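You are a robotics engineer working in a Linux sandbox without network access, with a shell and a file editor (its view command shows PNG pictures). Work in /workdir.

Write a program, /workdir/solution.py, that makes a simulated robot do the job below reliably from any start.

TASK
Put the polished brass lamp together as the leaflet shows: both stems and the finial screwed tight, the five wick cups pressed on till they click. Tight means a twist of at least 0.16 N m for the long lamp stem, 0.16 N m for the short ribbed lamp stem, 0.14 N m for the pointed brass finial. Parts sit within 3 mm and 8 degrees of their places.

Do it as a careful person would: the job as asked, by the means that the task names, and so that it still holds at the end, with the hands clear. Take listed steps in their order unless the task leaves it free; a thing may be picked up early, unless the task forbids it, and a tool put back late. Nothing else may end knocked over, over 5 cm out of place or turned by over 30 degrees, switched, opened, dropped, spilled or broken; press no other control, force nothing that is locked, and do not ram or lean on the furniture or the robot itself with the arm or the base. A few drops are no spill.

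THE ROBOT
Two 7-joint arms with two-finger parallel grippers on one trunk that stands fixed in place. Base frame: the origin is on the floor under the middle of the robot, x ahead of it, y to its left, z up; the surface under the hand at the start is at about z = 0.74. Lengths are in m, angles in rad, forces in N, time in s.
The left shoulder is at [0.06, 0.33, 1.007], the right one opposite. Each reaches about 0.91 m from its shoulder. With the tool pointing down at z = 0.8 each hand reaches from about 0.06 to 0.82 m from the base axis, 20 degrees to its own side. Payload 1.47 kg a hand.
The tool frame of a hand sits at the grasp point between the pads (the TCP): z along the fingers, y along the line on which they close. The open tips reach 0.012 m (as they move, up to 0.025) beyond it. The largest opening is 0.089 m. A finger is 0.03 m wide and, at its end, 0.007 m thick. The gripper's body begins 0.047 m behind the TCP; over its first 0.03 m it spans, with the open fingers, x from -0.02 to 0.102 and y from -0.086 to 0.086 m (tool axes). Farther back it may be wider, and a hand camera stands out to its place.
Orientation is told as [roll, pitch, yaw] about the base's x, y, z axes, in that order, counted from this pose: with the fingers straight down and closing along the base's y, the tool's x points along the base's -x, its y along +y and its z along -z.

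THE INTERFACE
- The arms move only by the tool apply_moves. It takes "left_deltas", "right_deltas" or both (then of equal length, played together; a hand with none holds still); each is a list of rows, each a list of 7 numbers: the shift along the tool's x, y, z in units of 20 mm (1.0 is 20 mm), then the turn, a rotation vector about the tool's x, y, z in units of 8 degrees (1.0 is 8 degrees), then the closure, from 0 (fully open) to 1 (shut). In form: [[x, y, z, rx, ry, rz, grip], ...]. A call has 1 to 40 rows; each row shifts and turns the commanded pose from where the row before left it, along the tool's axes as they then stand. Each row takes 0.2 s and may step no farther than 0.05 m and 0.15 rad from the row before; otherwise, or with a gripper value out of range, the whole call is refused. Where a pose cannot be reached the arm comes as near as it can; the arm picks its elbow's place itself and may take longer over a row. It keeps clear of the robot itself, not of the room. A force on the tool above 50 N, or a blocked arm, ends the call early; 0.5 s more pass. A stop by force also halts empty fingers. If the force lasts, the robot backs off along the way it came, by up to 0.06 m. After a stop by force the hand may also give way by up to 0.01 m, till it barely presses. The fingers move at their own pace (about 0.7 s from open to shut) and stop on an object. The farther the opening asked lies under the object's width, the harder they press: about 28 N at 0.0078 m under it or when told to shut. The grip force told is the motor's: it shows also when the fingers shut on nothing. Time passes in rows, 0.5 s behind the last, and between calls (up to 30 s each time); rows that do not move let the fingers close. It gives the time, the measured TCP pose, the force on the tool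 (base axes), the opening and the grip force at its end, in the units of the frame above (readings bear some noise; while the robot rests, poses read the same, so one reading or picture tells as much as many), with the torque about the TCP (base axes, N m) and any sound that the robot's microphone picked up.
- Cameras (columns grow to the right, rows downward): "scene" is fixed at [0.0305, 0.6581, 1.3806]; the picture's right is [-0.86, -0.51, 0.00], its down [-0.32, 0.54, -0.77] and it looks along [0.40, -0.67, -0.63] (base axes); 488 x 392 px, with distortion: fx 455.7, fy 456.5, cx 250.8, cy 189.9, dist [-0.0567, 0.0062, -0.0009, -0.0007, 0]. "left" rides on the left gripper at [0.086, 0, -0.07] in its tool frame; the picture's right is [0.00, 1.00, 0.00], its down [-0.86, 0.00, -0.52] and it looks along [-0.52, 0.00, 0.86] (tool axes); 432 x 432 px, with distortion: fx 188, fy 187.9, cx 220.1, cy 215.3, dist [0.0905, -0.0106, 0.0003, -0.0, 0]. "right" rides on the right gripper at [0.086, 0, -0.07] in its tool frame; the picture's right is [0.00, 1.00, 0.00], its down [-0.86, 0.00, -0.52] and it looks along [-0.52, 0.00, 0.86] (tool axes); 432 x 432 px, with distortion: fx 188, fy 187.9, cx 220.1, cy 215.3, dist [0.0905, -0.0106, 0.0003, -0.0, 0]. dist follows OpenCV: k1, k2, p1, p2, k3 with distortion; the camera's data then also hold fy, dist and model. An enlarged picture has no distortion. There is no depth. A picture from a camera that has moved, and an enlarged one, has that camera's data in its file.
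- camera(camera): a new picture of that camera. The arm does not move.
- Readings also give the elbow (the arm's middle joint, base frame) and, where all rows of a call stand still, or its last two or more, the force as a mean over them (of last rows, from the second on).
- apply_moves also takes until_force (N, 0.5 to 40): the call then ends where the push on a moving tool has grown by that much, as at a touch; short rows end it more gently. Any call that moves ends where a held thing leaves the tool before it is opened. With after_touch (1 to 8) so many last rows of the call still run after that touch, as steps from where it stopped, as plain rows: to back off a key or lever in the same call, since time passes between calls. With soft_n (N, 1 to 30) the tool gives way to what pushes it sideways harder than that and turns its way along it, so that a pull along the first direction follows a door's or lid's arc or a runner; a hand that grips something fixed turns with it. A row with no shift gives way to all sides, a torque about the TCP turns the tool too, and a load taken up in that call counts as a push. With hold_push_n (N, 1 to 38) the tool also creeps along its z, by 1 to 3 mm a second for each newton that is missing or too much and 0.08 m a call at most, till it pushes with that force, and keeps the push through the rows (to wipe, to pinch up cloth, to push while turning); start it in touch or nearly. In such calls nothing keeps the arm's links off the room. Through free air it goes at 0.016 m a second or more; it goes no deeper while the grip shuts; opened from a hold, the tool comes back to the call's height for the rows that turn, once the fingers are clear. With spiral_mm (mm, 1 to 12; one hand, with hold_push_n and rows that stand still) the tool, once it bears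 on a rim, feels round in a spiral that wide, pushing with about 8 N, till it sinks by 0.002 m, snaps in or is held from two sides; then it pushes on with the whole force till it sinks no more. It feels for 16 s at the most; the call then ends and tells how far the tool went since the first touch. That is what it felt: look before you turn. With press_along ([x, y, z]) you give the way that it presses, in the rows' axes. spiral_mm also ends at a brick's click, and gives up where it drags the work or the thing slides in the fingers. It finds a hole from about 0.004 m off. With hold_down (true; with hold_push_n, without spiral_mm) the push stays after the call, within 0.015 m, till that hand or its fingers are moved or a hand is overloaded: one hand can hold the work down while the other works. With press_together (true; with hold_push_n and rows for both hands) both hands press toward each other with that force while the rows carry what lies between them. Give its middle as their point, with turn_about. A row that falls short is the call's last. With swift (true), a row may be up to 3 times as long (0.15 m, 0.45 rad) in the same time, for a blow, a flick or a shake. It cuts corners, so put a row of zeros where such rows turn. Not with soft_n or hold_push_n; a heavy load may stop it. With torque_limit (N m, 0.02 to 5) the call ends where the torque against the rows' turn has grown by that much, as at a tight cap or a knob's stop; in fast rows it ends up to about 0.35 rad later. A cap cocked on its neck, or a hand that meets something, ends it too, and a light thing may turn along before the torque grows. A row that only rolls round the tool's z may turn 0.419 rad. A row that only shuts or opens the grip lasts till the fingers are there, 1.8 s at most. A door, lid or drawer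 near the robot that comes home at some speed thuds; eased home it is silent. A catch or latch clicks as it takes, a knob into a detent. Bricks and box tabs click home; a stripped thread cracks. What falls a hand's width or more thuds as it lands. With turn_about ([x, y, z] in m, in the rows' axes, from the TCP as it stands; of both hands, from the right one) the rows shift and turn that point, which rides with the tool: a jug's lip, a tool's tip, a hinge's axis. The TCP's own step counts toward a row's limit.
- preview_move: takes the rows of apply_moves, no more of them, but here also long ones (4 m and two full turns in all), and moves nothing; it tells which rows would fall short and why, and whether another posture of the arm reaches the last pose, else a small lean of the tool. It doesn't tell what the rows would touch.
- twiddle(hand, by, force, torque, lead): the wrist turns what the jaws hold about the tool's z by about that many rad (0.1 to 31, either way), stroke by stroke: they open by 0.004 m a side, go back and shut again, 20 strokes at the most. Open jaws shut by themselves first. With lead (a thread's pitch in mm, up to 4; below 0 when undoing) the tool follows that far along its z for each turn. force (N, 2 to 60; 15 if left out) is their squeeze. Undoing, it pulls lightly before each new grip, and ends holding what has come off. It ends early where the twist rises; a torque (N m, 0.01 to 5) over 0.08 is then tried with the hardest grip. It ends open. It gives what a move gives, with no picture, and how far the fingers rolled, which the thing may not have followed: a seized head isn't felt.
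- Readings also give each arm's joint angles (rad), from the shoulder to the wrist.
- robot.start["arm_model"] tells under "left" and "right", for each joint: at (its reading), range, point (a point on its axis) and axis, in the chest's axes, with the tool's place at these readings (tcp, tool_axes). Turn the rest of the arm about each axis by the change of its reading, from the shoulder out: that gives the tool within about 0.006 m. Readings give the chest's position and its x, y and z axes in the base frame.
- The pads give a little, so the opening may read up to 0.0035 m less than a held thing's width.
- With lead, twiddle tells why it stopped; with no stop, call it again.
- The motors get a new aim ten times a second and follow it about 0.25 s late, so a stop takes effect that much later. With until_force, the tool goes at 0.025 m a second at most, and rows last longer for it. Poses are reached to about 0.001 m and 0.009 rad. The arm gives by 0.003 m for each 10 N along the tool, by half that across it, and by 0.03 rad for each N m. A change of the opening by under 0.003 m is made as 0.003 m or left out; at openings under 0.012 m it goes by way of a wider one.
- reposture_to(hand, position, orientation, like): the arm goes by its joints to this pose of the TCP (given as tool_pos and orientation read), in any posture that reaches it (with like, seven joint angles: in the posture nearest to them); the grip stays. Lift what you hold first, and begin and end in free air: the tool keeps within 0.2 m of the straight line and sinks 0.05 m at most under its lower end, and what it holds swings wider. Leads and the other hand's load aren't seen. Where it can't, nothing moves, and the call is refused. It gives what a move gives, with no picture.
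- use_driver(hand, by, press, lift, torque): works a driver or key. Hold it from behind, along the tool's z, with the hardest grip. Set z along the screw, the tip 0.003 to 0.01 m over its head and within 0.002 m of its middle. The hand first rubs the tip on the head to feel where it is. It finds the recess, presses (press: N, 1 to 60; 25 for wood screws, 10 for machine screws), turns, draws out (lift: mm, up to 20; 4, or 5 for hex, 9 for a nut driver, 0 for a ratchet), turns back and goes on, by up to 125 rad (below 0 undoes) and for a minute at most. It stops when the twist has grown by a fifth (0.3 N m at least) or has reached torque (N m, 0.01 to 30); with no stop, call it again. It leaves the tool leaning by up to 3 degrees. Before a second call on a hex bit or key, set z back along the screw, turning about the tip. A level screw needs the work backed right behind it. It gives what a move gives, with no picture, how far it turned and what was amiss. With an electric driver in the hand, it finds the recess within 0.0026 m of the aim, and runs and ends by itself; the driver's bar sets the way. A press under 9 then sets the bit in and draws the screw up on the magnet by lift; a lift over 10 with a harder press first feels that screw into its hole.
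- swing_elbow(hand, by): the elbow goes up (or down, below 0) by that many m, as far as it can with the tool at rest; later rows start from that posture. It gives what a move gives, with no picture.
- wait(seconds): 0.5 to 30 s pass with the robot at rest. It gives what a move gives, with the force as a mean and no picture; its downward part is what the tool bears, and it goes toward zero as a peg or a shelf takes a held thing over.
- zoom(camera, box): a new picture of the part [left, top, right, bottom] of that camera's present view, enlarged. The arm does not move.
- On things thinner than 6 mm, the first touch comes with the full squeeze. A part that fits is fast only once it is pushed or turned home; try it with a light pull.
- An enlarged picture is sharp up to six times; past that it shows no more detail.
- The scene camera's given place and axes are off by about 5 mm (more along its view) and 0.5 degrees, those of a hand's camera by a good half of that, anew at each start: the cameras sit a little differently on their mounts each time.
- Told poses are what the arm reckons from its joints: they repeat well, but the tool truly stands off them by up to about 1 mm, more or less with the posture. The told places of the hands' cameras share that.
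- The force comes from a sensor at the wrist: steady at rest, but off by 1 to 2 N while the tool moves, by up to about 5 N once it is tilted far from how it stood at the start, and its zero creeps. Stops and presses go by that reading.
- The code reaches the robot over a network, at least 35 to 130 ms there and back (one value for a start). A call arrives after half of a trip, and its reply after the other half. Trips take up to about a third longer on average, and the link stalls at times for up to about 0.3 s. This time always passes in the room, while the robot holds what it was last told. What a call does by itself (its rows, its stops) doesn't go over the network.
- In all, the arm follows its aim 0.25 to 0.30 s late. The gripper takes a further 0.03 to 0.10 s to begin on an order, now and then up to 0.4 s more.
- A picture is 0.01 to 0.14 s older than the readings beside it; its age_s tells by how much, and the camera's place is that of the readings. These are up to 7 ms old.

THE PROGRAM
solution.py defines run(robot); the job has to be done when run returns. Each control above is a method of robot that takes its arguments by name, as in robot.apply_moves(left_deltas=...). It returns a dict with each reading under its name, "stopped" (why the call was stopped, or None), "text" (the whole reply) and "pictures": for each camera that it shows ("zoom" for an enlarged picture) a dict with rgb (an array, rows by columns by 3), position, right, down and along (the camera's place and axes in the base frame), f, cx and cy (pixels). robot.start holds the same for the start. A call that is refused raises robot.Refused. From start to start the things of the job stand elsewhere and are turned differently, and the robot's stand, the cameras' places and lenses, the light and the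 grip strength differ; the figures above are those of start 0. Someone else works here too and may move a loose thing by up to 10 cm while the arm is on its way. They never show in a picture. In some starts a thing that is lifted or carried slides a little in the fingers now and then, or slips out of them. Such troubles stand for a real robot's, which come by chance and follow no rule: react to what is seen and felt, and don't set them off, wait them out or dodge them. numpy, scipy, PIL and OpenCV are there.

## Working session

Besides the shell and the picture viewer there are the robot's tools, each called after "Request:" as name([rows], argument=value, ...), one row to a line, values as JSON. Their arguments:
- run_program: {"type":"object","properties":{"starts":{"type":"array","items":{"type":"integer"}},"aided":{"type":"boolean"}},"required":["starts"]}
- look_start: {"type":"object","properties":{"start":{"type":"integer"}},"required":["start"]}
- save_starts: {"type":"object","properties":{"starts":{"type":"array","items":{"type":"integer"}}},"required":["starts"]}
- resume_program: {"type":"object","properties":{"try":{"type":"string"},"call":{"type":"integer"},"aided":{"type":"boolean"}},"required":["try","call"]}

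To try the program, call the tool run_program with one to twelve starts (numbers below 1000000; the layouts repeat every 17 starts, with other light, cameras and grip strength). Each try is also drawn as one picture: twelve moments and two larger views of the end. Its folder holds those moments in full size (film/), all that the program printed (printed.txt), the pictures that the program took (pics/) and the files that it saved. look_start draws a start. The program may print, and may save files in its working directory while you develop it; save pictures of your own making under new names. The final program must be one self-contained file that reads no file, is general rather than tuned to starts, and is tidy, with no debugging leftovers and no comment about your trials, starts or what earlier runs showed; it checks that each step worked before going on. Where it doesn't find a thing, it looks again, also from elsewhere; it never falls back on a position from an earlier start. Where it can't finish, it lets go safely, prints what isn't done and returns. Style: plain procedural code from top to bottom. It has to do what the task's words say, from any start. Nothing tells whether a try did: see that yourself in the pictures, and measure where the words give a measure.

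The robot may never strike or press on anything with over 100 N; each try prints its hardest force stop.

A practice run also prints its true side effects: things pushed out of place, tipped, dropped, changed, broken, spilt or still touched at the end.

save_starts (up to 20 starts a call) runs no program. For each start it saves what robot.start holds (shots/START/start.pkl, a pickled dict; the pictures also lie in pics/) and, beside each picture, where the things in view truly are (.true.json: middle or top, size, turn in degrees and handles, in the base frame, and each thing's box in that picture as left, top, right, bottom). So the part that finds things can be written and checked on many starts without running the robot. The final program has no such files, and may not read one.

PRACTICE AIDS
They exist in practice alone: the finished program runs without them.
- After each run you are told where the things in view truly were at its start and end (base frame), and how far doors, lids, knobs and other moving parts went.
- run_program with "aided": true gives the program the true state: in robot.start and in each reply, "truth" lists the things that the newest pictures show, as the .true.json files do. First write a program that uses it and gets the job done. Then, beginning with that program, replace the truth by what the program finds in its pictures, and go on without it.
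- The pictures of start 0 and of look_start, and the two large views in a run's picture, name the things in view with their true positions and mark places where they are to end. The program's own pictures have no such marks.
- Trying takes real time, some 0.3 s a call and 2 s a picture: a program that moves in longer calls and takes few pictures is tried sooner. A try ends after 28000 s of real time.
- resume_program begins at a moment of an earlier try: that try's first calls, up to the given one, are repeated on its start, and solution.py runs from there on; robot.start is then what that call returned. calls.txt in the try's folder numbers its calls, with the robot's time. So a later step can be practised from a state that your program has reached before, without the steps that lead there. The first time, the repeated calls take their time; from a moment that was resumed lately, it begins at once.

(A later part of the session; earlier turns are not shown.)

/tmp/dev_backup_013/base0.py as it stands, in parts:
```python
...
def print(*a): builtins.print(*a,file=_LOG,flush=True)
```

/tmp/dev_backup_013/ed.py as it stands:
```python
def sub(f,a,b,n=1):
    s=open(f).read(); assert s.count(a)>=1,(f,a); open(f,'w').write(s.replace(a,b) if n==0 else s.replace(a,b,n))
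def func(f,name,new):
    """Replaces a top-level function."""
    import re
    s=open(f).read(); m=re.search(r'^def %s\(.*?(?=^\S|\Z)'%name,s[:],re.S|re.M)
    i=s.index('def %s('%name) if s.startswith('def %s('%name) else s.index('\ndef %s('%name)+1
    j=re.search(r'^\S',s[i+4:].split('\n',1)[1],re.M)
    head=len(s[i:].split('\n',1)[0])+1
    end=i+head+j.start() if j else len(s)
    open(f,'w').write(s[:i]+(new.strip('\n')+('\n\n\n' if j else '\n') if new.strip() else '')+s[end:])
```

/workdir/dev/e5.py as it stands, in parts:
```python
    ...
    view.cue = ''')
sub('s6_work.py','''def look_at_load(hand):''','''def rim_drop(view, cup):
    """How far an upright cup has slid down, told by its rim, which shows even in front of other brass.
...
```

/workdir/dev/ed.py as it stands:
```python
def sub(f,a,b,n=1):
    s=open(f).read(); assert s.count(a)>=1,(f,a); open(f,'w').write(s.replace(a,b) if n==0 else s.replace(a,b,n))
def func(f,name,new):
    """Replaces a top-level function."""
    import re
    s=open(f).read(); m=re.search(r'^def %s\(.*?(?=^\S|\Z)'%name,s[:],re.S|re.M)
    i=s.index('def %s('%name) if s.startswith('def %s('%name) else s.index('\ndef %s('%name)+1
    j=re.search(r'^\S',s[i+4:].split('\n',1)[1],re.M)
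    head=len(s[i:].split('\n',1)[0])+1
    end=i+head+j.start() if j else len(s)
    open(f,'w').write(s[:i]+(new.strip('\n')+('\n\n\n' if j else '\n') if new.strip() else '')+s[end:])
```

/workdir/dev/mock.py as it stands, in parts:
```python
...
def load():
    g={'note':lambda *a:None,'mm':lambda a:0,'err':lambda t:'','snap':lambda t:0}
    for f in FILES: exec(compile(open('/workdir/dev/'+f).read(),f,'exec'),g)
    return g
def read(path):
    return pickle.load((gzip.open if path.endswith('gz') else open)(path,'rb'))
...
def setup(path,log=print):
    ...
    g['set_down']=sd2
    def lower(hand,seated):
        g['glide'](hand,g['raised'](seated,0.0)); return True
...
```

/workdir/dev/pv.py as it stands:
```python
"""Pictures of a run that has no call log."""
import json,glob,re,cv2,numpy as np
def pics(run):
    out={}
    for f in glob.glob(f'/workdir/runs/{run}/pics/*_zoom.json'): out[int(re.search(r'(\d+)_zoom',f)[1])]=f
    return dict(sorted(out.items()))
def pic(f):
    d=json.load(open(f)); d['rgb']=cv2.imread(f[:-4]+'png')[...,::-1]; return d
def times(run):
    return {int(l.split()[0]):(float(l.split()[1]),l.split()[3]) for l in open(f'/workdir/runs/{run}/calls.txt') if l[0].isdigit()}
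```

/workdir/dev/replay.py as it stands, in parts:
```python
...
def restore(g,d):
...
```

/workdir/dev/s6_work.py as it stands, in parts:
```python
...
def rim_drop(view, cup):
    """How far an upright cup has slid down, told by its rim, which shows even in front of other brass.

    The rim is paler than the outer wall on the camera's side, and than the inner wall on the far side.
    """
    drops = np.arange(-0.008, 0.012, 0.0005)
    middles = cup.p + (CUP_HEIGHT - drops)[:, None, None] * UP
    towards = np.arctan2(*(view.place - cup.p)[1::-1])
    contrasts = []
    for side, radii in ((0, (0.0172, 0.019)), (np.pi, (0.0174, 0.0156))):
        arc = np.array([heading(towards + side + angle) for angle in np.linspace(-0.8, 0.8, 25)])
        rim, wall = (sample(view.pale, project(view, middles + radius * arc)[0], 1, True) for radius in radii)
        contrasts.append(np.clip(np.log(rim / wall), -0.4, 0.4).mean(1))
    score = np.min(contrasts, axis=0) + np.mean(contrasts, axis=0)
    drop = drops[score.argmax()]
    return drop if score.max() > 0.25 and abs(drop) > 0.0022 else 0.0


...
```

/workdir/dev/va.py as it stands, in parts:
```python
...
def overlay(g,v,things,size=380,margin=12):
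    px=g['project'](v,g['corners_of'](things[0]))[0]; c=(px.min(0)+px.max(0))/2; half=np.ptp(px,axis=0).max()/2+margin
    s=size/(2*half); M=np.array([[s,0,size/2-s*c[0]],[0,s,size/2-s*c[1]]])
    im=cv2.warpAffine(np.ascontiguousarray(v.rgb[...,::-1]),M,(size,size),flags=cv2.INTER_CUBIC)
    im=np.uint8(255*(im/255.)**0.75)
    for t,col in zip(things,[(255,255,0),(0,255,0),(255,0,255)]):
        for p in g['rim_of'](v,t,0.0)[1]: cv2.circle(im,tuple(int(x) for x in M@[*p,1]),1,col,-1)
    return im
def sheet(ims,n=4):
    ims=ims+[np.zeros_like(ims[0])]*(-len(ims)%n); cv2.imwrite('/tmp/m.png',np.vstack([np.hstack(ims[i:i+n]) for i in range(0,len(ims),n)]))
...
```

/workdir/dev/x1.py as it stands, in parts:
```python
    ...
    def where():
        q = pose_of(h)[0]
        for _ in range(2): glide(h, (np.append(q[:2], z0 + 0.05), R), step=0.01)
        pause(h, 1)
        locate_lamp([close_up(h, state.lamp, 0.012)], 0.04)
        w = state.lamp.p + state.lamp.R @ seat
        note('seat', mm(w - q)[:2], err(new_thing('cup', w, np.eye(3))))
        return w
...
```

```bash
cd /workdir/dev; cat s4_move.py
```

```text
# ---------------------------------------------------------------- planning moves

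FULL_OPENING = 0.089
TURNING_LIMIT = 2.75
# Within these joint angles the arm stays free to move on.
COMFORT = np.array([2.6, 3.2, 2.6, 3.2, 2.6, 3.2, 3.2])
PARK_JOINTS = [-0.56, -0.55, 0.0, 2.25, 0.0, 1.45, -0.56]


def tool_frame(yaw, lean=0.0):
    """Fingers down with the camera looking towards yaw; a positive lean raises the camera's side."""
    return rot(UP * yaw) @ FINGERS_DOWN @ rot([0, lean, 0])


def split_frame(R):
    """The yaw of a tool frame, and its lean as a rotation vector in the tool's axes."""
    axis = np.cross(-R[2], UP)
    lean = axis / max(norm(axis), 1e-9) * np.arctan2(norm(axis), -R[2, 2])
    level = R @ rot(-lean) @ FINGERS_DOWN.T
    return float(np.arctan2(level[1, 0], level[0, 0])), lean


def line(start, goal, swing=0.0, step=0.04, turn=0.13):
    """Poses from start to goal. Of the ways round, the yaw takes the one that is nearest to the swing."""
    (yaw, lean), (last_yaw, last_lean) = split_frame(start[1]), split_frame(goal[1])
    swing += wrap(last_yaw - yaw - swing)
    count = int(max(norm(goal[0] - start[0]) / step, np.hypot(swing, norm(last_lean - lean)) / turn)) + 1
    return [(start[0] + s * (goal[0] - start[0]),
             rot(UP * (yaw + s * swing)) @ FINGERS_DOWN @ rot(lean + s * (last_lean - lean)))
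            for s in np.linspace(0, 1, count + 1)]


def backed_off(pose, distance):
    return pose[0] - distance * pose[1][:, 2], pose[1]


def raised(pose, height):
    return pose[0] + height * UP, pose[1]


def read_arm(hand):
    model, start = state.robot.start["arm_model"][hand], state.robot.start
    chest, chest_axes = np.array(start["chest position"]), np.array(start["chest axes"])
    axes = np.array(model["axis"]) @ chest_axes
    return Record(at=np.array(model["at"]), range=np.array(model["range"]), tcp=chest + model["tcp"] @ chest_axes,
                  points=chest + model["point"] @ chest_axes, axes=axes / np.linalg.norm(axes, axis=1)[:, None],
                  tool=(model["tool_axes"] @ chest_axes).T)


def posture(hand, joints):
    """The pose of the tool, and a point and the axis of each joint."""
    arm = state.arms[hand]
    R, shift, points, axes = np.eye(3), np.zeros(3), np.empty((7, 3)), np.empty((7, 3))
    for k, change in enumerate(joints - arm.at):
        points[k], axes[k] = R @ arm.points[k] + shift, R @ arm.axes[k]
        R = R @ rot(arm.axes[k] * change)
        shift = points[k] - R @ arm.points[k]
    return R @ arm.tcp + shift, R @ arm.tool, points, axes


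def links_of(points):
    """Points along the forearm and the wrist."""
    return np.vstack([np.linspace(points[3], points[5], 7), (points[5] + points[6]) / 2, points[6]])


def parked_links(hand):
    tcp, _, points, _ = posture(hand, np.array(PARK_JOINTS))
    corners = [np.append(points[0, :2], TABLE_HEIGHT), points[0], points[3], points[5], tcp]
    return cKDTree(np.vstack([np.linspace(a, b, 12) for a, b in zip(corners, corners[1:])]))


def track(hand, joints, pose):
    """The joint angles with which the arm follows to a nearby pose, and points on its links; or None."""
    limits = np.clip(state.arms[hand].range, -COMFORT[:, None], COMFORT[:, None])
    before = joints
    for _ in range(6):
        p, R, points, axes = posture(hand, joints)
        error = np.concatenate([pose[0] - p, rotvec(pose[1] @ R.T)])
        if norm(error) < 0.001:
            outside = np.maximum(limits[:, 0] + 0.06 - joints, joints - limits[:, 1] + 0.06)
            if ((outside > 0) & (abs(joints - limits.mean(1)) > abs(before - limits.mean(1)) + 0.02)).any():
                return None
            smooth = abs(joints - before).max() < 0.7 and norm(points[5] - points[0]) < 0.641
            return (joints, links_of(points)) if smooth else None
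        jacobian = np.vstack([np.cross(axes, p - points).T, axes.T])
        joints = joints + jacobian.T @ np.linalg.solve(jacobian @ jacobian.T + 1e-6 * np.eye(6), error)
    return None


def box_skin(x, y, z, spacing):
    grid = np.meshgrid(*[np.linspace(*ends, int(abs(ends[1] - ends[0]) / spacing) + 2) for ends in (x, y, z)])
    outer = np.ones(grid[0].shape, bool)
    outer[1:-1, 1:-1, 1:-1] = False
    return np.stack(grid, -1)[outer]


def gripper_skin(width, held=None):
    """Points on the gripper and on what it holds, in the tool's axes, and the room that each needs."""
    tip, half = tip_reach(width), width / 2
    finger = np.vstack([box_skin((-0.015, 0.015), (half, half + 0.007), (tip - 0.009, tip), 0.0035),
                        box_skin((-0.015, 0.015), (half, half + 0.013), (tip - 0.048, tip - 0.009), 0.006)])
    knuckle = np.linspace([0, half + 0.016, tip - 0.046], [0, 0.059 + 0.3 * width, -0.044], 6)
    knuckle = np.vstack([knuckle + [x, 0, 0] for x in (-0.013, 0, 0.013)])
    body = box_skin((-0.019, 0.019), (-0.05, 0.05), (-0.15, -0.048), 0.011)
    body[:, 0] *= np.interp(body[:, 2], [-0.15, -0.048], [2, 1])
    body = np.vstack([body, knuckle, knuckle * [1, -1, 1],
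                      box_skin((0.073, 0.104), (-0.014, 0.014), (-0.096, -0.058), 0.009),
                      np.linspace([0.075, 0, -0.085], [0.035, 0, -0.115], 6),
                      box_skin((-0.058, -0.034), (-0.02, 0.02), (-0.125, -0.085), 0.012)])
    near = np.vstack([finger, finger * [1, -1, 1]])
    if held:
        near = np.vstack([near, held.shape.skin[::len(held.shape.skin) // 400 + 1] @ held.R.T + held.p])
    return Record(points=np.vstack([near, body]), padding=np.repeat([0, 0.004], [len(near), len(body)]))


def obstacles(without=None, more=()):
    things = [thing for thing in [*state.loose, state.lamp, *more] if thing and thing is not without]
    return cKDTree(np.vstack([np.zeros((1, 3))] + [thing.shape.skin @ thing.R.T + thing.p for thing in things]))


def room_at(pose, skin, tree, lift=0.0005, most=0.02):
    """How far the gripper stays from the parts; below zero if it isn't at least lift above the ground."""
    points = skin.points @ pose[1].T + pose[0]
    if (points[:, 2] - skin.padding - state.ground[to_cells(points)]).min() < lift:
        return -1.0
    near = ((points > tree.mins - 0.025) & (points < tree.maxes + 0.025)).all(1)
    return (tree.query(points[near], distance_upper_bound=most + 0.004)[0] - skin.padding[near]).min(initial=most)


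def follows(hand, joints, poses, tree, skin=None, room=0.0):
    """The joint angles after these poses; None if the arm can't follow or comes too near something."""
    other_arm = state.arms[HANDS[hand == "left"]].parked
    apart = min(0.205, other_arm.query(links_of(posture(hand, joints)[2]))[0].min() - 0.004)
    for pose in poses:
        result = track(hand, joints, pose)
        if result is None:
            return None
        joints, links = result
        if other_arm.query(links)[0].min() < apart:
            return None
        if (links[:, 2] - LINK_RADIUS < state.wide_ground[to_cells(links)]).any():
            return None
        if np.isfinite(tree.query(links, distance_upper_bound=LINK_RADIUS + 0.008)[0]).any():
            return None
        if skin and room_at(pose, skin, tree, room, room) < room:
            return None
    return joints


def ways(start, goal, low):
    """Lists of places to pass between two poses, the simplest first. A load is kept low where it can be."""
    (a, _), (b, _) = start, goal
    centre = state.lamp.p if state.lamp else b
    for height in (0.0, 0.04, 0.09):
        if low and b[2] > a[2] + height + 0.05 and norm((a - centre)[:2]) > 0.17:
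            away = (a - centre) * [1, 1, 0]
            stage = centre * [1, 1, 0] + 0.16 * away / norm(away)
            yield [a + height * UP, stage + (a[2] + height) * UP, stage + b[2] * UP]
    top = max(a[2], b[2])
    for height in (top, top + 0.04, top - 0.06, top + 0.09, top - 0.12, top + 0.15, top - 0.17, top + 0.22):
        if min(a[2], b[2]) < height < 1.14 or height == top:
            yield [np.append(a[:2], height), np.append(b[:2], height)]
    detours = [np.append(centre[:2], top) + 0.19 * heading(angle) for angle in np.arange(8) * np.pi / 4]
    for via in sorted(detours, key=lambda via: norm(via - a) + norm(via - b))[:4]:
        yield [np.append(a[:2], top), via, np.append(b[:2], top)]


def route(hand, joints, start, goal, skin, tree, low=False):
    """Legs (pose, swing) that take the hand clear of everything to the goal, and the joint angles there."""
    room = min(0.018, room_at(start, skin, tree, -1) - 0.002, room_at(goal, skin, tree, 0.005) - 0.002)
    if room_at(goal, skin, tree, 0.005) < 0.005 or not within_reach(hand, goal):
        return None
    shoulder = state.arms[hand].points[0]
    bearing = [np.arctan2(*(pose[0] - 0.25 * pose[1][:, 2] - shoulder)[1::-1]) for pose in (start, goal)]
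    yaws = [split_frame(pose[1])[0] for pose in (start, goal)]
    winding = SIDE[hand] * (joints[6] + joints[4] * np.cos(joints[5])) - wrap(bearing[1] - bearing[0])
    # The hand either changes its lean on the way across, or crosses with its fingers straight down.
    turns = [(start[1], goal[1])]
    if max(start[1][2, 2], goal[1][2, 2]) > -0.9:
        turns.append((tool_frame(yaws[0]), tool_frame(yaws[1])))
    swings = wrap(yaws[1] - yaws[0]) + 2 * np.pi * np.array([-1, 0, 1])
    for swing in sorted(swings[abs(winding + swings) < 4.2], key=lambda swing: abs(winding + swing)):
        for places in ways(start, goal, low):
            for before, after in turns:
                turn_at = 1 if len(places) < 3 or norm(places[1] - places[0]) > 0.05 else 2
                legs = [((place, before if k < turn_at else after), swing * (k == turn_at))
                        for k, place in enumerate(places)] + [(goal, 0.0)]
                now, here = joints, start
                for pose, part in legs:
                    now = follows(hand, now, line(here, pose, part, 0.025, 0.2)[1:], tree, skin, max(room, 0.002))
                    here = pose
                    if now is None:
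                        break
                else:
                    return legs, now
    return None


def within_reach(hand, pose):
    """A quick test that the wrist is neither too far from the shoulder nor too near it."""
    wrist = pose[0] - 0.247 * pose[1][:, 2] - state.arms[hand].points[0]
    along = wrist @ pose[1][:, 2]
    return 0.19 < np.hypot(along, norm(wrist - along * pose[1][:, 2]) - 0.076) < 0.639


# ---------------------------------------------------------------- moving

def call(name, **arguments):
    reply = getattr(state.robot, name)(**arguments)
    state.reading.update(reply)
    state.sounds += str(reply.get("heard", ""))
    return reply


def reading(hand, name):
    return np.array(state.reading[f"{hand}_{name}"])


def pose_of(hand):
    roll, pitch, yaw = reading(hand, "orientation")
    return reading(hand, "tool_pos"), rot([0, 0, yaw]) @ rot([0, pitch, 0]) @ rot([roll, 0, 0]) @ FINGERS_DOWN


def winding_of(hand):
    """The angle of the last joint, counted so that it falls while the hand turns clockwise."""
    return SIDE[hand] * float(reading(hand, "joint angles")[6])


def opening_of(hand):
    return float(reading(hand, "grip_width"))


def rows_along(hand, poses):
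    return [[*map(float, R.T @ (q - p) / 0.02), *map(float, rotvec(R.T @ S) / np.radians(8)), state.closure[hand]]
            for (p, R), (q, S) in zip(poses, poses[1:])]


def drive(hand, rows, **options):
    """Plays the rows. Tells whether the call was stopped; raises Retry if the load is lost on the way."""
    for first in range(0, len(rows), 40):
        reply = call("apply_moves", **{hand + "_deltas": rows[first:first + 40]}, **options)
        held = state.held[hand]
        if held and (opening_of(hand) < 0.6 * held.width or "left the tool" in (reply["stopped"] or "")):
            state.held[hand] = None
            set_opening(hand, held.width + 0.013)
            raise Retry(f"the {held.kind} slipped out of the fingers", pose_of(hand)[0])
        if reply["stopped"]:
            return True
    return False


def glide(hand, goal, swing=0.0, step=0.04, **options):
    return drive(hand, rows_along(hand, line(pose_of(hand), goal, swing, step)), **options)


def pause(hand, rows=2, **options):
    return drive(hand, [[0, 0, 0, 0, 0, 0, state.closure[hand]]] * rows, **options)


def settle(hand, goal, within=0.0005):
    """Corrects the pose until it reads as asked; by less than the error, as the joints stick and then jump."""
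    for _ in range(3):
        p, R = pose_of(hand)
        askew = norm(rotvec(R.T @ goal[1])) > 0.012
        if norm(p - goal[0]) < within and not askew:
            return
        glide(hand, (p + 0.7 * (goal[0] - p), goal[1] if askew else R))


def force_on(hand):
    return reading(hand, "wrist_force")


def bear(hand, idle, force, travel, until=lambda: False):
    """Creeps until the hand pushes straight down with this force, or pulls up if it is below zero.

    idle is the reading of the force without touch. Tells whether the force was met within the travel.
    """
    start = pose_of(hand)[0][2]
    for _ in range(30):
        p, R = pose_of(hand)
        excess = force_on(hand) - idle - force * UP
        if excess[2] * np.sign(force) > -0.5 or until():
            return True
        if abs(p[2] - start) > travel:
            return False
        step = np.clip(excess[2] * 0.0003 - 0.0003 * np.sign(force), -0.002, 0.002)
        aside = np.clip(excess[:2] * 0.00012, -0.0006, 0.0006)
        drive(hand, rows_along(hand, [(p, R)] + [(p + np.append(aside, step), R)] * 2))
    return False


def set_opening(hand, width):
    state.closure[hand] = float(np.clip(1 - width / FULL_OPENING, 0, 1))
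    pause(hand, 1)


def previewed(hand, poses):
    """Asks the robot whether it could follow; it also knows where its own body is."""
    rows = rows_along(hand, poses)
    try:
        reply = state.robot.preview_move(**{hand + "_deltas": rows})
    except state.robot.Refused:
        return True
    note('preview', [(k, str(v)[:200]) for k, v in reply.items() if 'short' in k]) if any('fall short' in k for k in reply) else 0
    return not any("fall short" in key for key in reply)


def preview_poses(hand, legs, then=()):
    poses = [pose_of(hand)]
    for pose, swing in [*legs, *((pose, 0.0) for pose in then)]:
        poses += line(poses[-1], pose, swing, 0.15, 0.6)[1:]
    return poses


def go(hand, legs):
    state.parked[hand] = False
    for pose, swing in legs:
        p, R = pose_of(hand)
        if abs(swing) > 1 or norm(p - pose[0]) > 0.003 or norm(rotvec(R.T @ pose[1])) > 0.02:
            if glide(hand, pose, swing, 0.03 if state.held[hand] else 0.04):
                raise Retry("the arm met something on its way", pose_of(hand)[0])
    if norm(pose_of(hand)[0] - legs[-1][0][0]) > 0.015:
        raise Retry("the arm fell short")


def route_from_here(hand, goal, tree=None):
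    skin = gripper_skin(opening_of(hand), state.held[hand])
    return route(hand, reading(hand, "joint angles"), pose_of(hand), goal, skin, tree or obstacles(),
                 low=state.held[hand] is not None)


def travel(hand, goals, then=()):
    """Goes to the first of the goals that can be reached, and from it the further poses; tells which, or None."""
    tree = obstacles()
    for k, goal in enumerate(goals):
        found = route_from_here(hand, goal, tree)
        if found and previewed(hand, preview_poses(hand, found[0], then)):
            go(hand, found[0])
            return k
    return None


def park_pose(hand, yaw=np.pi):
    return np.array([0.33, SIDE[hand] * 0.5, 1.07]), tool_frame(yaw)


def way_out(hand, joints, start, skin, tree):
    yaw = split_frame(start[1])[0]
    return any(route(hand, joints, start, park_pose(hand, yaw), skin, tree) for yaw in (np.pi, yaw))


def sidestep(hand):
    """Makes a short, straight move out of a tight corner. Tells whether there was one to make."""
    start, joints = pose_of(hand), reading(hand, "joint angles")
    skin, tree = gripper_skin(opening_of(hand), state.held[hand]), obstacles()
    room = min(0.01, room_at(start, skin, tree, -1) - 0.002)
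    for step in ((0, 9, 4), (6, 6, 6), (0, 9, 0), (9, 0, 6), (0, 0, 8), (-6, 0, 6), (0, -8, 4), (-6, 6, 0)):
        poses = line(start, (start[0] + np.array(step) * [0.01, SIDE[hand] * 0.01, 0.01], start[1]), step=0.02)
        if follows(hand, joints, poses[1:], tree, skin, max(room, 0.002)) is not None and previewed(hand, poses):
            go(hand, [(poses[-1], 0.0)])
            return True
    return False


def park(hand, sidesteps=3):
    """Takes the hand up and out to its own side, and there puts the arm into its freest posture."""
    if state.parked[hand]:
        return
    p, R = pose_of(hand)
    yaw = split_frame(R)[0]
    goals = [park_pose(hand, yaw) for yaw in (np.pi, yaw, yaw + 1, yaw - 1)]
    goals += [(np.append(p[:2] + [0, SIDE[hand] * aside], 1.13), R) for aside in (0.2, 0.1, 0)]
    reached = travel(hand, goals)
    if reached is None:
        if sidesteps and sidestep(hand):
            return park(hand, sidesteps - 1)
        raise Retry(f"the {hand} hand found no way out")
    if reached > 0 or drifted(hand, 0.3):
        try:
            call("reposture_to", hand=hand, position=park_pose(hand)[0].tolist(), orientation=[0, 0, np.pi],
                 like=PARK_JOINTS)
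        except state.robot.Refused:
            if reached > 3:
                raise Retry(f"the {hand} hand found no way out")
        note('reposture', hand, reached, reading(hand, 'joint angles'))
    state.parked[hand] = True


def drifted(hand, limit):
    """Whether the upper arm has turned about itself, as it does little by little on long ways."""
    return abs(reading(hand, "joint angles")[2]) > limit


def take_turn(hand):
    park(HANDS[hand == "left"])


def freshen():
    for hand in HANDS:
        if drifted(hand, 0.8) and not state.held[hand]:
            park(hand)
```

```bash
cd /workdir/dev; cat s2_see.py | sed -n 1,120p; python3 - <<'E'
import pv,pickle
P=pv.pics('022_start127'); d=pv.pic(P[21]); print({k:(v if k!='rgb' else v.shape) for k,v in d.items()})
E
sed -n 1,6p ../runs/022_start127/calls.txt; grep -n . ../runs/022_start127/printed.txt | head -20
```

```text
# ---------------------------------------------------------------- pictures

CAMERA_PLACE = np.array([0.086, 0.0, -0.07])
CAMERA_AXES = np.array([[0.0, 1.0, 0.0], [-0.856, 0.0, -0.517], [-0.517, 0.0, 0.856]])
WOOD_COLOUR = np.array([0.22, 0.33])
BRASS_YELLOW = 0.58


def colours(rgb):
    """Redness and yellowness of each pixel; neither depends on how bright the light is."""
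    soft = cv2.GaussianBlur(rgb.astype(np.float32), (0, 0), 0.8) + 6
    return np.log(soft[..., 0] / soft[..., 1]), np.log(soft[..., 1] / soft[..., 2]), soft


def colour_cast(rgb):
    """How far the table right beside the felt board is off the colour of wood; None if too little of it shows."""
    red, yellow, soft = colours(rgb)
    felt = largest_patch((red - yellow > 0.35) & (soft[..., 0] > 40))
    if felt.sum() < 10000:
        return None
    board = cv2.fillConvexPoly(np.zeros(felt.shape, np.uint8), cv2.convexHull(cv2.findNonZero(np.uint8(felt))), 1)
    distance = cv2.distanceTransform(1 - board, cv2.DIST_L2, 5)
    wood = (distance > 8) & (distance < 36) & (soft[..., 1] > 50) & (red - yellow < 0.2)
    return np.array([np.median(red[wood]), np.median(yellow[wood])]) - WOOD_COLOUR if wood.sum() > 3000 else None


def make_view(hand, picture, width):
    """Sorts the pixels of an undistorted picture into brass, background and unknown."""
    view = Record(hand=hand, told_place=np.array(picture["position"]), f=picture["f"],
                  told_axes=np.array([picture["right"], picture["down"], picture["along"]]),
                  lens=np.array([[picture["f"], 0, picture["cx"]], [0, picture["f"], picture["cy"]], [0, 0, 1]]))
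    aim_view(view)
    red, yellow, soft = colours(picture["rgb"])
    cast = np.median(state.casts[hand] or [(0, 0)], axis=0)
    red, yellow = red - cast[0], yellow - cast[1]
    brass = (yellow > BRASS_YELLOW) & (soft[..., 0] > 28)
    view.blue = np.uint8(np.minimum(soft[..., 2], 255))
    view.pale = np.uint8(np.minimum(soft[..., 1:].mean(2), 255))
    view.cue = np.int16(16 * (soft[..., 1] - np.exp(BRASS_YELLOW + cast[1]) * soft[..., 2]))
    view.dark = soft[..., 0] < 45
    view.felt = (red > 0.36) & (yellow < 0.2) & (soft[..., 0] > 40)
    view.wood = (abs(red - WOOD_COLOUR[0]) < 0.1) & (abs(yellow - WOOD_COLOUR[1]) < 0.12) & (soft[..., 0] > 60)
    patches, count = ndimage.label(~brass & (soft[..., 1] > 195) & (red < 0.13))
    rim = ndimage.grey_dilation(patches, size=9) * (patches == 0)
    on_brass = np.bincount(rim[brass], minlength=count + 1) > 0.3 * np.bincount(rim.ravel(), minlength=count + 1)
    whole = cv2.morphologyEx(np.uint8(brass | (on_brass[patches] & (patches > 0))), cv2.MORPH_CLOSE,
                             cv2.getStructuringElement(cv2.MORPH_ELLIPSE, (7, 7)))
    view.glare = ndimage.binary_fill_holes(whole) & ~brass & ~view.felt
    view.label = brass.astype(np.uint8)
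    view.hidden = picture["rgb"].max(2) == 0
    view.hidden = cv2.morphologyEx(view.hidden.astype(np.uint8), cv2.MORPH_OPEN, np.ones((9, 9), np.uint8))
    view.hidden = cv2.dilate(view.hidden, np.ones((5, 5), np.uint8))
    tip = tip_reach(width)
    boxes = [box_corners((-0.03, 0.02), (-0.1, 0.1), (-0.07, -0.043))]
    for side in (-1, 1):
        boxes.append(box_corners((-0.018, 0.018), side * (width / 2 + np.array([-0.001, 0.016])), (-0.03, tip + 0.003)))
        boxes.append(box_corners((-0.018, 0.018), side * (width / 2 + np.array([-0.012, 0.045])), (-0.05, tip - 0.04)))
    for box in boxes:
        seen = (box - CAMERA_PLACE) @ CAMERA_AXES.T @ view.lens.T
        cv2.fillConvexPoly(view.hidden, cv2.convexHull(np.int32(seen[:, :2] / seen[:, 2:])), 1)
    view.hidden = view.hidden > 0
    view.label[view.glare] = np.where(patches[view.glare] > 0, SHINE, UNKNOWN)
    view.label[view.hidden] = UNKNOWN
    return view


def aim_view(view):
    """Corrects the told pose of the camera by what is known of its mount."""
    mount = state.mount[view.hand]
    view.place = view.told_place + mount[:3] @ view.told_axes
    view.axes = rot(mount[3:]).T @ view.told_axes
    view.matrix = view.lens @ view.axes


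def stitch(tiles, f):
    """Joins enlarged pictures from one camera pose into one wide picture."""
    cx, cy, size = 1.05 * f, 1.05 * f, (int(2.1 * f), int(1.45 * f))
    canvas = np.zeros((size[1], size[0], 3), np.uint8)
    for tile in tiles:
        scale = f / tile["f"]
        warp = np.array([[scale, 0, cx - scale * tile["cx"]], [0, scale, cy - scale * tile["cy"]]])
        part = cv2.warpAffine(tile["rgb"], warp, size, borderMode=cv2.BORDER_REPLICATE)
        inside = cv2.warpAffine(np.ones(tile["rgb"].shape[:2], np.uint8), warp, size, flags=cv2.INTER_NEAREST)
        fresh = (inside > 0) | ((cv2.dilate(inside, np.ones((9, 9), np.uint8)) > 0) & (canvas.max(2) == 0))
        canvas[fresh] = part[fresh]
    return {**tiles[0], "rgb": canvas, "f": f, "cx": cx, "cy": cy}


def project(view, points):
    seen = (points - view.place) @ view.matrix.T
    depth = np.maximum(seen[..., 2], 0.01)
    return seen[..., :2] / depth[..., None], depth


def sample(image, pixels, outside, smooth=False):
    return cv2.remap(image, pixels.astype(np.float32), None, cv2.INTER_LINEAR if smooth else cv2.INTER_NEAREST,
                     borderMode=cv2.BORDER_CONSTANT, borderValue=outside)


def in_sight(view, point):
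    pixel, depth = project(view, point)
    column, row = np.round(pixel).astype(int)
    rows, columns = view.label.shape
    return 0 <= column < columns and 0 <= row < rows and depth > 0.03 and not view.hidden[row, column]


# ---------------------------------------------------------------- fitting outlines

def draw(view, thing, shift=0.0):
    """The silhouette of a thing: its mask, the mask's corner in the picture, and the corners of its pieces."""
    points = corners_of(thing) + shift
    pixels = project(view, points)[0]
    size = np.array(view.label.shape[::-1])
    corner = np.clip(pixels.min(0) - 4, 0, size - 1).astype(int)
    far = np.clip(pixels.max(0) + 5, corner + 1, size).astype(int)
    mask = np.zeros((far - corner)[::-1], np.uint8)
    fine = np.int32((pixels - corner) * 16)
    hulls = []
    for start, end in zip(thing.shape.ends, thing.shape.ends[1:]):
        hulls.append(start + cv2.convexHull(fine[start:end], returnPoints=False).ravel())
{'position': [0.2231, 0.0902, 1.1092], 'right': [-0.0017, 1.0, 0.0012], 'down': [0.8531, 0.0007, 0.5218], 'along': [0.5218, 0.0019, -0.8531], 'f': 616.4, 'cx': 658.9, 'cy': 645.2, 'age_s': 0.106, 'rgb': (432, 432, 3)}
1 0.8 s apply_moves
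2 1.6 s apply_moves
3 1.6 s preview_move
4 2.4 s apply_moves
5 8.0 s apply_moves
6 8.1 s preview_move
1:Trying again: the cup slipped out of the fingers
2:Trying again: the cup is missing
3:Trying again: the cup is missing
4:Trying again: the cup is missing
5:Trying again: the cup is missing
6:Trying again: the cup is missing
7:Trying again: the cup is missing
8:Trying again: the cup is missing
9:Trying again: the cup is missing
10:Not finished: the cup is missing. Still to be put on: cup, bowl, finial
```

```bash
cd /workdir/dev; cat > c28.py <<'E'
from va import *
import pv
P=pv.pics('022_start127'); pans=pickle.load(open('/tmp/pans.pkl','rb'))
for p in pans[:31]:
    d=pv.pic(P[p[0]]); print(p[0],d['position'],d['along'],d['f'],d['cx'])
data=pickle.load(open('/tmp/cups.pkl','rb'))
g=load(); st=g['state']; st.shapes=g['SHAPES']
for run,i,v,p,pose,tilt in data:
    v.pale=np.uint8(np.minimum(g['colours'](v.rgb)[2][...,1:].mean(2),255))
    t=g['new_thing']('cup',p,np.eye(3))
    if g['rim_drop'](v,t): print(run,i,p,tilt,pose[0]); sheet([overlay(g,v,[t],500,60)],1)
E
python3 c28.py
```

```text
21 [0.2231, 0.0902, 1.1092] [0.5218, 0.0019, -0.8531] 616.4 658.9
32 [0.4561, 0.1032, 1.1194] [0.5051, 0.1014, -0.8572] 616.4 658.9
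43 [0.5566, 0.1402, 1.1094] [-0.52, 0.0008, -0.8541] 616.4 658.9
54 [0.5002, 0.4241, 1.0905] [0.0018, -0.7483, -0.6634] 616.4 658.9
70 [0.2448, -0.2683, 1.1099] [0.454, -0.2462, -0.8563] 616.4 658.9
80 [0.2228, -0.0903, 1.1094] [0.518, 0.0036, -0.8554] 616.4 658.9
91 [0.4558, -0.1017, 1.1185] [0.5031, -0.1052, -0.8578] 616.4 658.9
102 [0.5567, -0.1408, 1.109] [-0.522, 0.0044, -0.853] 616.4 658.9
113 [0.501, -0.423, 1.0907] [-0.0024, 0.7479, -0.6637] 616.4 658.9
124 [0.4047, -0.2517, 0.989] [-0.0042, 0.5194, -0.8546] 616.4 658.9
134 [0.4955, -0.0922, 0.9887] [-0.4483, -0.267, -0.8531] 616.4 658.9
144 [0.3114, -0.0941, 0.9893] [0.4495, -0.2504, -0.8575] 616.4 658.9
160 [0.5112, 0.0136, 0.9904] [-0.5161, -0.0051, -0.8565] 616.4 658.9
180 [0.3513, -0.0781, 0.9901] [0.2554, 0.4474, -0.8571] 616.4 658.9
824 [0.3421, -0.0657, 1.0483] [-0.5171, -0.0039, -0.8559] 616.4 658.9
833 [0.1831, 0.0266, 1.0483] [0.2605, -0.4506, -0.8538] 616.4 658.9
843 [0.2444, -0.2685, 1.1082] [0.4537, -0.2448, -0.8569] 616.4 658.9
853 [0.2233, -0.0901, 1.1084] [0.5171, 0.0011, -0.8559] 616.4 658.9
863 [0.4554, -0.1024, 1.118] [0.5063, -0.1053, -0.8559] 616.4 658.9
873 [0.5568, -0.1394, 1.1093] [-0.5206, -0.0014, -0.8538] 616.4 658.9
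883 [0.5, -0.4233, 1.09] [0.0007, 0.7483, -0.6634] 616.4 658.9
897 [0.2442, 0.2686, 1.1092] [0.4543, 0.2508, -0.8547] 616.4 658.9
906 [0.2241, 0.0902, 1.1103] [0.5158, -0.004, -0.8567] 616.4 658.9
916 [0.4565, 0.1013, 1.1197] [0.5039, 0.1023, -0.8577] 616.4 658.9
926 [0.5564, 0.141, 1.109] [-0.5182, -0.0061, -0.8553] 616.4 658.9
937 [0.5012, 0.4227, 1.0925] [-0.0024, -0.7452, -0.6669] 616.4 658.9
1050 [0.2446, 0.2686, 1.1101] [0.4519, 0.2411, -0.8589] 616.4 658.9
1059 [0.2245, 0.09, 1.1103] [0.5207, 0.0031, -0.8537] 616.4 658.9
1069 [0.4561, 0.1031, 1.12] [0.5035, 0.1035, -0.8578] 616.4 658.9
1079 [0.5565, 0.1392, 1.1089] [-0.5193, 0.0018, -0.8546] 616.4 658.9
1089 [0.5008, 0.4231, 1.0919] [0.0048, -0.7454, -0.6667] 616.4 658.9
019_start118 319 [ 0.32 -0.34  0.83] 0 [ 0.32 -0.34  0.86]
```

View /tmp/m.png

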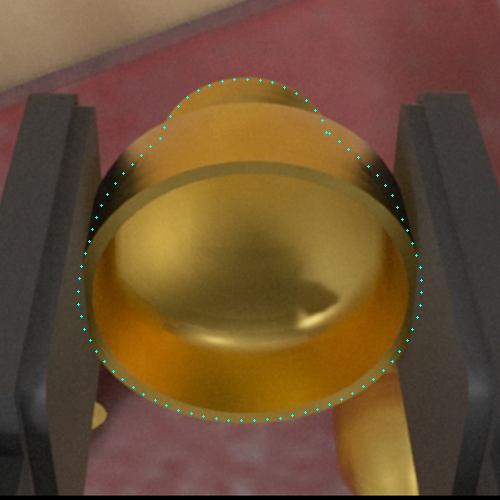

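```bash
cd /workdir/dev; cat > c29.py <<'E'
from va import *
import pv,types
P=pv.pics('022_start127'); pans=pickle.load(open('/tmp/pans.pkl','rb')); by={p[0]:p for p in pans}
g=load(); st=g['state']; restore(g,read('/workdir/runs/019_start110/snap_0971_search.gz'))
g['note']=lambda *a: print(*[str(x)[:700] for x in a]) if a[0] in('stock',) else None
H=g['HANDS']
st.mount,st.casts={h:np.zeros(6) for h in H},{h:[] for h in H}; st.loose,st.mounted,st.puzzles,st.lamp=[],[],[],None
st.surveyed=False; st.table_height=g['TABLE_HEIGHT']; g['set_ground'](np.full(g['MAP_SIZE'],0.74),np.zeros(g['MAP_SIZE']))
def pan(hand,n):
    pic=g['stitch']([pv.pic(P[k]) for k in by[n]],560.0)
    cast=None if st.surveyed else g['colour_cast'](pic['rgb'])
    if cast is not None: st.casts[hand].append(cast)
    v=g['make_view'](hand,pic,0.089 if not st.surveyed else 0.05); v.rgb=pic['rgb']; return v
g['survey_views']=lambda hand:[pan(hand,n) for n in {'left':[21,32,43,54],'right':[70,80,91,102,113]}[hand]]
g['views_around']=lambda hand,*a:[pan(hand,n) for n in {'right':[124,134,144],'left':[160,180]}[hand]]
g['first_survey']()
print('table rows',np.where(st.table.any(1))[0][[0,-1]]*g['MAP_CELL']+g['MAP_CORNER'][0],g['MAP_CORNER'])
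# all but the cups are on the lamp by then
for kind in ["dish","bead","long","ring","bead","short"]:
    g['add_to_lamp'](kind,g['open_seats'](kind)[0][0],0.0)
for k in range(4): g['add_to_lamp']('cup',g['open_seats']('cup')[0][0],0.0)
st.loose=[t for t in st.loose if t.kind in('bowl','finial')]
import time
for name,hand,ns in (('around','right',[824,833]),('right','right',[843,853,863,873,883]),('left','left',[897,906,916,926,937])):
    keep=list(st.loose); t=time.process_time()
    vs=[pan(hand,n) for n in ns]; g['take_stock'](vs); print(name,'puzzles',st.puzzles,time.process_time()-t); st.loose=keep
    if name=='around': sheet([cv2.resize(v.rgb[...,::-1],None,fx=0.6,fy=0.6) for v in vs],2)
E
cp /tmp/m.png /tmp/m0.png; sed -i 's#sheet(\[cv2.resize(v.rgb\[...,::-1\],None,fx=0.6,fy=0.6) for v in vs\],2)#cv2.imwrite("/tmp/n.png",np.hstack([cv2.resize(v.rgb[...,::-1],None,fx=0.6,fy=0.6) for v in vs]))#' c29.py; timeout 550 python3 c29.py 2>&1 | cut -c1-600 | tail -20
```

```text
stock [('dish', array([0.49, 0.28, 0.76]), 0, True, np.float64(0.9568034557235421)), ('bead', array([0.54, 0.09, 0.76]), 0, True, np.float64(0.9770992366412213)), ('bead', array([ 0.4 , -0.11,  0.76]), 0, True, np.float64(0.9849785407725322)), ('long', array([0.32, 0.08, 0.77]), 91, False, np.float64(0.8825966850828729)), ('ring', array([0.3 , 0.25, 0.76]), 0, True, np.float64(0.8518661023470565)), ('short', array([ 0.29, -0.11,  0.77]), 94, False, np.float64(0.8684410646387832)), ('cup', array([ 0.29, -0.05,  0.76]), 0, True, np.float64(0.9418886198547215)), ('cup', array([ 0.24, -0.07,  0.76
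table rows [0.18 0.88] [ 0.  -0.7]
Traceback (most recent call last):
  File "/workdir/dev/c29.py", line 26, in <module>
    vs=[pan(hand,n) for n in ns]; g['take_stock'](vs); print(name,'puzzles',st.puzzles,time.process_time()-t); st.loose=keep
                                  ~~~~~~~~~~~~~~~^^^^
  File "s5_look.py", line 158, in take_stock
    locate_lamp(views, 0.13 if absence(state.lamp, views) > 0.1 else 0.01)
    ~~~~~~~~~~~^^^^^^^^^^^^^^^^^^^^^^^^^^^^^^^^^^^^^^^^^^^^^^^^^^^^^^^^^^^
  File "s5_look.py", line 146, in locate_lamp
    note('lamp', mm(best.p - lamp.p)[:2], 'yaw', yaw_of(best) - yaw_of(lamp), 'm', best.match, best.seen, 'abs', absence(best, views), err(best))
                 ~~~~~~~~~~~~~~~~~~~^^^^
TypeError: 'int' object is not subscriptable
```

```bash
cd /workdir/dev; python3 - <<'E'
from ed import *
sub('s6_work.py','score.max() > 0.25 and abs(drop) > 0.0022 else','score.max() > 0.25 and 0.0022 < abs(drop) < 0.0102 else')
E
sed -i "s/^H=g\['HANDS'\]/H=g['HANDS']; g['mm']=lambda a:np.round(np.array(a)*1e3,1)/; s/str(x)\[:700\] for x in a\]) if a\[0\] in('stock',)/str(x)[:400] for x in a]) if a[0] in('stock',) and st.surveyed/" c29.py; timeout 550 python3 c29.py 2>&1 | cut -c1-600 | tail -20
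```

```text
table rows [0.18 0.88] [ 0.  -0.7]
stock [('cup', array([ 0.13, -0.06,  0.75]), 0, True, np.float64(0.7927927927927928)), ('cup', array([ 0.36, -0.27,  0.76]), 0, True, np.float64(0.826530612244898))] missing []
around puzzles [array([ 0.13, -0.06,  0.75]), array([ 0.36, -0.27,  0.76])] 1.2176289500000053
stock [('cup', array([ 0.12, -0.05,  0.75]), 0, True, np.float64(0.7938931297709924)), ('cup', array([ 0.54, -0.23,  0.76]), 0, True, np.float64(0.8477366255144033)), ('cup', array([ 0.36, -0.27,  0.76]), 0, True, np.float64(0.847972972972973)), ('finial', array([ 0.41, -0.37,  0.77]), 0, True, np.float64(0.9675174013921114))] missing []
right puzzles [array([ 0.12, -0.05,  0.75]), array([ 0.54, -0.23,  0.76]), array([ 0.36, -0.27,  0.76])] 3.767307656
stock [('cup', array([ 0.54, -0.23,  0.76]), 0, True, np.float64(0.8896103896103896)), ('cup', array([ 0.36, -0.27,  0.76]), 0, True, np.float64(0.8846153846153846)), ('cup', array([ 0.12, -0.06,  0.75]), 0, True, np.float64(0.627906976744186))] missing []
left puzzles [array([ 0.54, -0.23,  0.76]), array([ 0.36, -0.27,  0.76]), array([ 0.12, -0.06,  0.75])] 2.2957911499999994
```

```bash
cd /workdir/dev; cat exp.py replay.py build.sh; echo ----; cat x4.py; echo ----; cat shim*.py 2>/dev/null | head -80; python3 - <<'E'
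import pv
P=pv.pics('022_start127'); T=pv.times('022_start127'); Z=[c for c,v in T.items() if v[1]=='zoom']
m=dict(zip(P,Z)); print(m[937],m[1050]); print([(c,T[c]) for c in range(m[1050]-22,m[1050]+1)])
E
```

```text
"""exp.py run snapname tail.py: builds a solution.py that restores a snapshot and runs experiment()."""
import sys,pickle,gzip,base64
import numpy as np
from replay import calls
from mock import FILES
run,snap,tail=sys.argv[1:4]
start=dict(next(calls(run))[2])
start['pictures']={k:{**p,'rgb':np.zeros_like(p['rgb'])} for k,p in start['pictures'].items()}
d=pickle.load(gzip.open(f'/workdir/runs/{run}/{snap}'))
blob=base64.b64encode(gzip.compress(pickle.dumps((start,d)))).decode()
src=''.join(open(f).read() for f in FILES)+open('dev_tail.py').read()
src+='''
import base64 as _b64
_START,_D=_pk.loads(_gz.decompress(_b64.b64decode(%r)))
def _run(robot):
    vars(state).update(_D); state.shapes=SHAPES
    for t in state.loose+state.mounted+[state.lamp]+list(state.held.values()):
        if t and t.shape is None: t.shape=SHAPES[t.kind]
    set_ground(state.floor.astype(float),state.bank.astype(float))
    state.reading.update(robot.start); robot.start=_START; state.robot=robot
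    experiment()
'''%blob+open(tail).read()
open('../solution.py','w').write(src); compile(src,'s','exec')
"""Replays a run's logged calls against its own solution.py up to call N; returns the program's globals."""
import pickle,sys,os
import numpy as np,cv2
class Halt(BaseException): pass
def calls(run):
    with open(f'/workdir/runs/{run}/calls.pkl','rb') as f:
        while True:
            try: yield pickle.load(f)
            except EOFError: return
def unpack(q):
    if q.get('pictures'):
        q=dict(q); q['pictures']={k:({**p,'rgb':cv2.imdecode(p['rgb'],1)} if p['rgb'].ndim<3 else p) for k,p in q['pictures'].items()}
    return q
class Replay:
    class Refused(Exception): pass
    def __init__(s,run,upto): s.it=calls(run); s.start=next(s.it)[2]; s.n=0; s.upto=upto
    def __getattr__(s,name):
        def f(**kw):
            if s.n>=s.upto: raise Halt()
            s.n+=1
            try: nm,k,q=next(s.it)
            except StopIteration: raise Halt()
            assert nm==name,(s.n,nm,name)
            return unpack(q)
        return f
def replay(run,upto):
    src=open(f'/workdir/runs/{run}/solution.py').read().split('# ---- development shim')[0]
    g={'note':lambda *a:None,'mm':lambda a:0,'err':lambda t:''}; exec(compile(src,'sol','exec'),g)
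    try: g['run'](Replay(run,upto))
    except Halt: pass
    except g['Retry'] as e: print('Retry',e)
    return g
def snapshot(state):
    from types import SimpleNamespace as R
    d={k:v for k,v in vars(state).items() if k not in('robot','shapes','ground','wide_ground')}
    strip=lambda t: t and R(**{**vars(t),'sightings':[],'shape':None if t.shape is state.shapes[t.kind] else t.shape})
    d['loose']=[strip(t) for t in state.loose]; d['mounted']=[strip(t) for t in state.mounted]; d['lamp']=strip(state.lamp)
    d['held']={h:strip(t) for h,t in state.held.items()}
    d['reading']={k:v for k,v in state.reading.items() if k!='pictures'}
    d['floor']=state.floor.astype(np.float32); d['bank']=state.bank.astype(np.float32)
    return d
def restore(g,d):
    import copy
    state=g['state']; vars(state).update(copy.deepcopy(d)); state.shapes=g['SHAPES']
    for t in state.loose+state.mounted+[state.lamp]+list(state.held.values()):
        if t and t.shape is None: t.shape=g['SHAPES'][t.kind]
    for h in state.arms: state.arms[h].parked=g['parked_links'](h)
    if 'cast' in d: state.casts={h:[d['cast'][h]] for h in d['cast']}
    b=np.minimum(0.004+1.8*np.cumsum(state.bank>0,0)*0.002,0.28)*(state.bank>0)
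    g['set_ground'](state.floor.astype(float),b)
if __name__=='__main__':
    for n in sys.argv[2:]:
        g=replay(sys.argv[1],int(n)); pickle.dump(snapshot(g['state']),open(f'/tmp/snap_{n}.pkl','wb'))
#!/bin/bash
cd /workdir/dev; cat s1_base.py s2_see.py s3_find.py s4_move.py s5_look.py s6_work.py s7_lamp.py dev_tail.py > ../solution.py; python3 -m py_compile ../solution.py && wc -l ../solution.py
----
def experiment():
    h = max(HANDS, key=lambda h: not state.parked[h]); note('hand', h, state.held, [(t.kind, t.p) for t in state.loose], len(state.mounted))
    p, R = pose_of(h)
    seat = min(open_seats('cup')[0], key=lambda s: norm((state.lamp.p + state.lamp.R @ s - p)[:2]))
    cup = new_thing('cup', [0.4, 0, 0.75], np.eye(3))
    grasp = top_grasps(cup)[0]
    held = copy_of(in_tool(grasp_pose(cup, grasp), cup), width=0.034, grasp=grasp)
    state.held[h] = held
    real = go
    def slip(hand, legs):
        globals()['go'] = real
        state.held[hand] = None
        raise Retry('slipped', pose_of(hand)[0])
    globals()['go'] = slip
    put_on(h)
    for kind in STEPS[len(state.mounted) - 1:]:
        persist(lambda: mount(kind))
    persist(inspect)
    note('finished')
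----
883 994
[(972, (1152.9, 'apply_moves')), (973, (1153.8, 'apply_moves')), (974, (1154.8, 'apply_moves')), (975, (1155.8, 'apply_moves')), (976, (1156.8, 'apply_moves')), (977, (1158.3, 'apply_moves')), (978, (1159.3, 'apply_moves')), (979, (1160.3, 'apply_moves')), (980, (1161.8, 'apply_moves')), (981, (1162.8, 'apply_moves')), (982, (1163.8, 'apply_moves')), (983, (1165.0, 'apply_moves')), (984, (1165.8, 'apply_moves')), (985, (1166.5, 'apply_moves')), (986, (1166.6, 'zoom')), (987, (1166.8, 'preview_move')), (988, (1167.8, 'apply_moves')), (989, (1172.2, 'apply_moves')), (990, (1172.3, 'preview_move')), (991, (1177.1, 'apply_moves')), (992, (1177.8, 'apply_moves')), (993, (1178.6, 'apply_moves')), (994, (1178.7, 'zoom'))]
```

Request:
save_starts(starts=[127])

```text
shots/127: start.pkl, pics/000_scene.true.json, pics/000_right.true.json, pics/000_left.true.json
```

```bash
cd /workdir/dev; cat dev_tail.py; sed -i 's/def lower(hand,seated):/def lower(hand,seated,idle):/' mock.py; ls snaps | head -30
```

```text
# ---- development shim
import pickle as _pk, time as _time, traceback as _tb, gzip as _gz
np.set_printoptions(precision=3, suppress=True, linewidth=250)
_LOG = open('dev.txt', 'w')
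_NAMES = {'wide drip dish':'dish','brass bead':'bead','five-armed lamp ring':'ring','five-lipped oil bowl':'bowl','long lamp stem':'long','short ribbed lamp stem':'short','small wick cup':'cup','pointed brass finial':'finial','brass lamp foot':'foot'}
def _fmt(a):
    if isinstance(a, (float, np.floating)): return '%.3g' % round(a, 3) if abs(a) < 100 else '%.0f' % a
    if isinstance(a, np.ndarray): return '[' + ' '.join(_fmt(float(x)) for x in a.ravel()) + ']'
    if isinstance(a, (list, tuple)): return '(' + ', '.join(map(_fmt, a)) + ')'
    if isinstance(a, dict): return '{' + ', '.join('%s:%s' % (k, _fmt(v)) for k, v in a.items()) + '}'
    return str(a)
def mm(a): return np.round(np.asarray(a) * 1e3, 1)
def note(*a):
    print('%d/%d' % (getattr(state, 'reading', {}).get('clock', 0), _N[0]), *map(_fmt, a), file=_LOG, flush=True)
_N, _T = [0], [[]]
def err(thing):
    ts = [t for t in _T[0] if _NAMES.get(t['name']) == thing.kind]
    if not ts: return ''
    m = thing.p + thing.R @ SHAPES[thing.kind].middle
    t = min(ts, key=lambda t: norm(m - t['centre']))
    return 'ERR%s t%d/%d' % (_fmt(mm(m - t['centre'])), round(np.degrees(tilt_of(thing))), t.get('tilt', -1))
def snap(tag):
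    d = {k: v for k, v in vars(state).items() if k not in ('robot', 'shapes', 'ground', 'wide_ground')}
    strip = lambda t: t and Record(**{**vars(t), 'sightings': [], 'shape': None if t.shape is state.shapes[t.kind] else t.shape})
    d['loose'] = [strip(t) for t in state.loose]; d['mounted'] = [strip(t) for t in state.mounted]; d['lamp'] = strip(state.lamp)
    d['held'] = {h: strip(t) for h, t in state.held.items()}
    d['reading'] = {k: v for k, v in state.reading.items() if k != 'pictures'}
    d['floor'] = state.floor.astype(np.float32); d['bank'] = state.bank.astype(np.float32)
    _pk.dump(d, _gz.open('snap_%04d_%s.gz' % (_N[0], tag), 'wb', 1))
def _snapping(name):
    inner = globals()[name]
    def outer(*a, **k):
        snap(name); return inner(*a, **k)
    globals()[name] = outer
for _name in ('lay_out', 'mount', 'search'): _snapping(_name)
class _Spy:
    def __init__(s, robot): s._r = robot; s.start = robot.start; s.Refused = robot.Refused; s._f = open('calls.pkl', 'wb'); _pk.dump(('start', {}, dict(robot.start)), s._f)
    def __getattr__(s, name):
        def f(**kw):
            _N[0] += 1
            try: r = getattr(s._r, name)(**kw)
            except s.Refused as e:
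                _N[0] -= 1; note('REFUSED', name, str(e)[:200]); raise
            q = dict(r)
            if q.get('truth'): _T[0] = q['truth']
            if q.get('pictures'): q['pictures'] = {k: {**p, 'rgb': cv2.imencode('.png', p['rgb'])[1]} for k, p in q['pictures'].items()}
            _pk.dump((name, kw, q), s._f); s._f.flush()
            snd = [v for k, v in r.items() if 'sound' in k or 'microphone' in k or 'hear' in k]
            if snd and snd[0]: note('SOUND', snd)
            return r
        return f
_run = run
def run(robot):
    t0 = _time.time()
    try: _run(_Spy(robot))
    except Exception: note(_tb.format_exc()); raise
L0
L1
L10
L11
L12
L14
L15
L16
L2
L3
L4
L5
L6
L7
L8
L9
```

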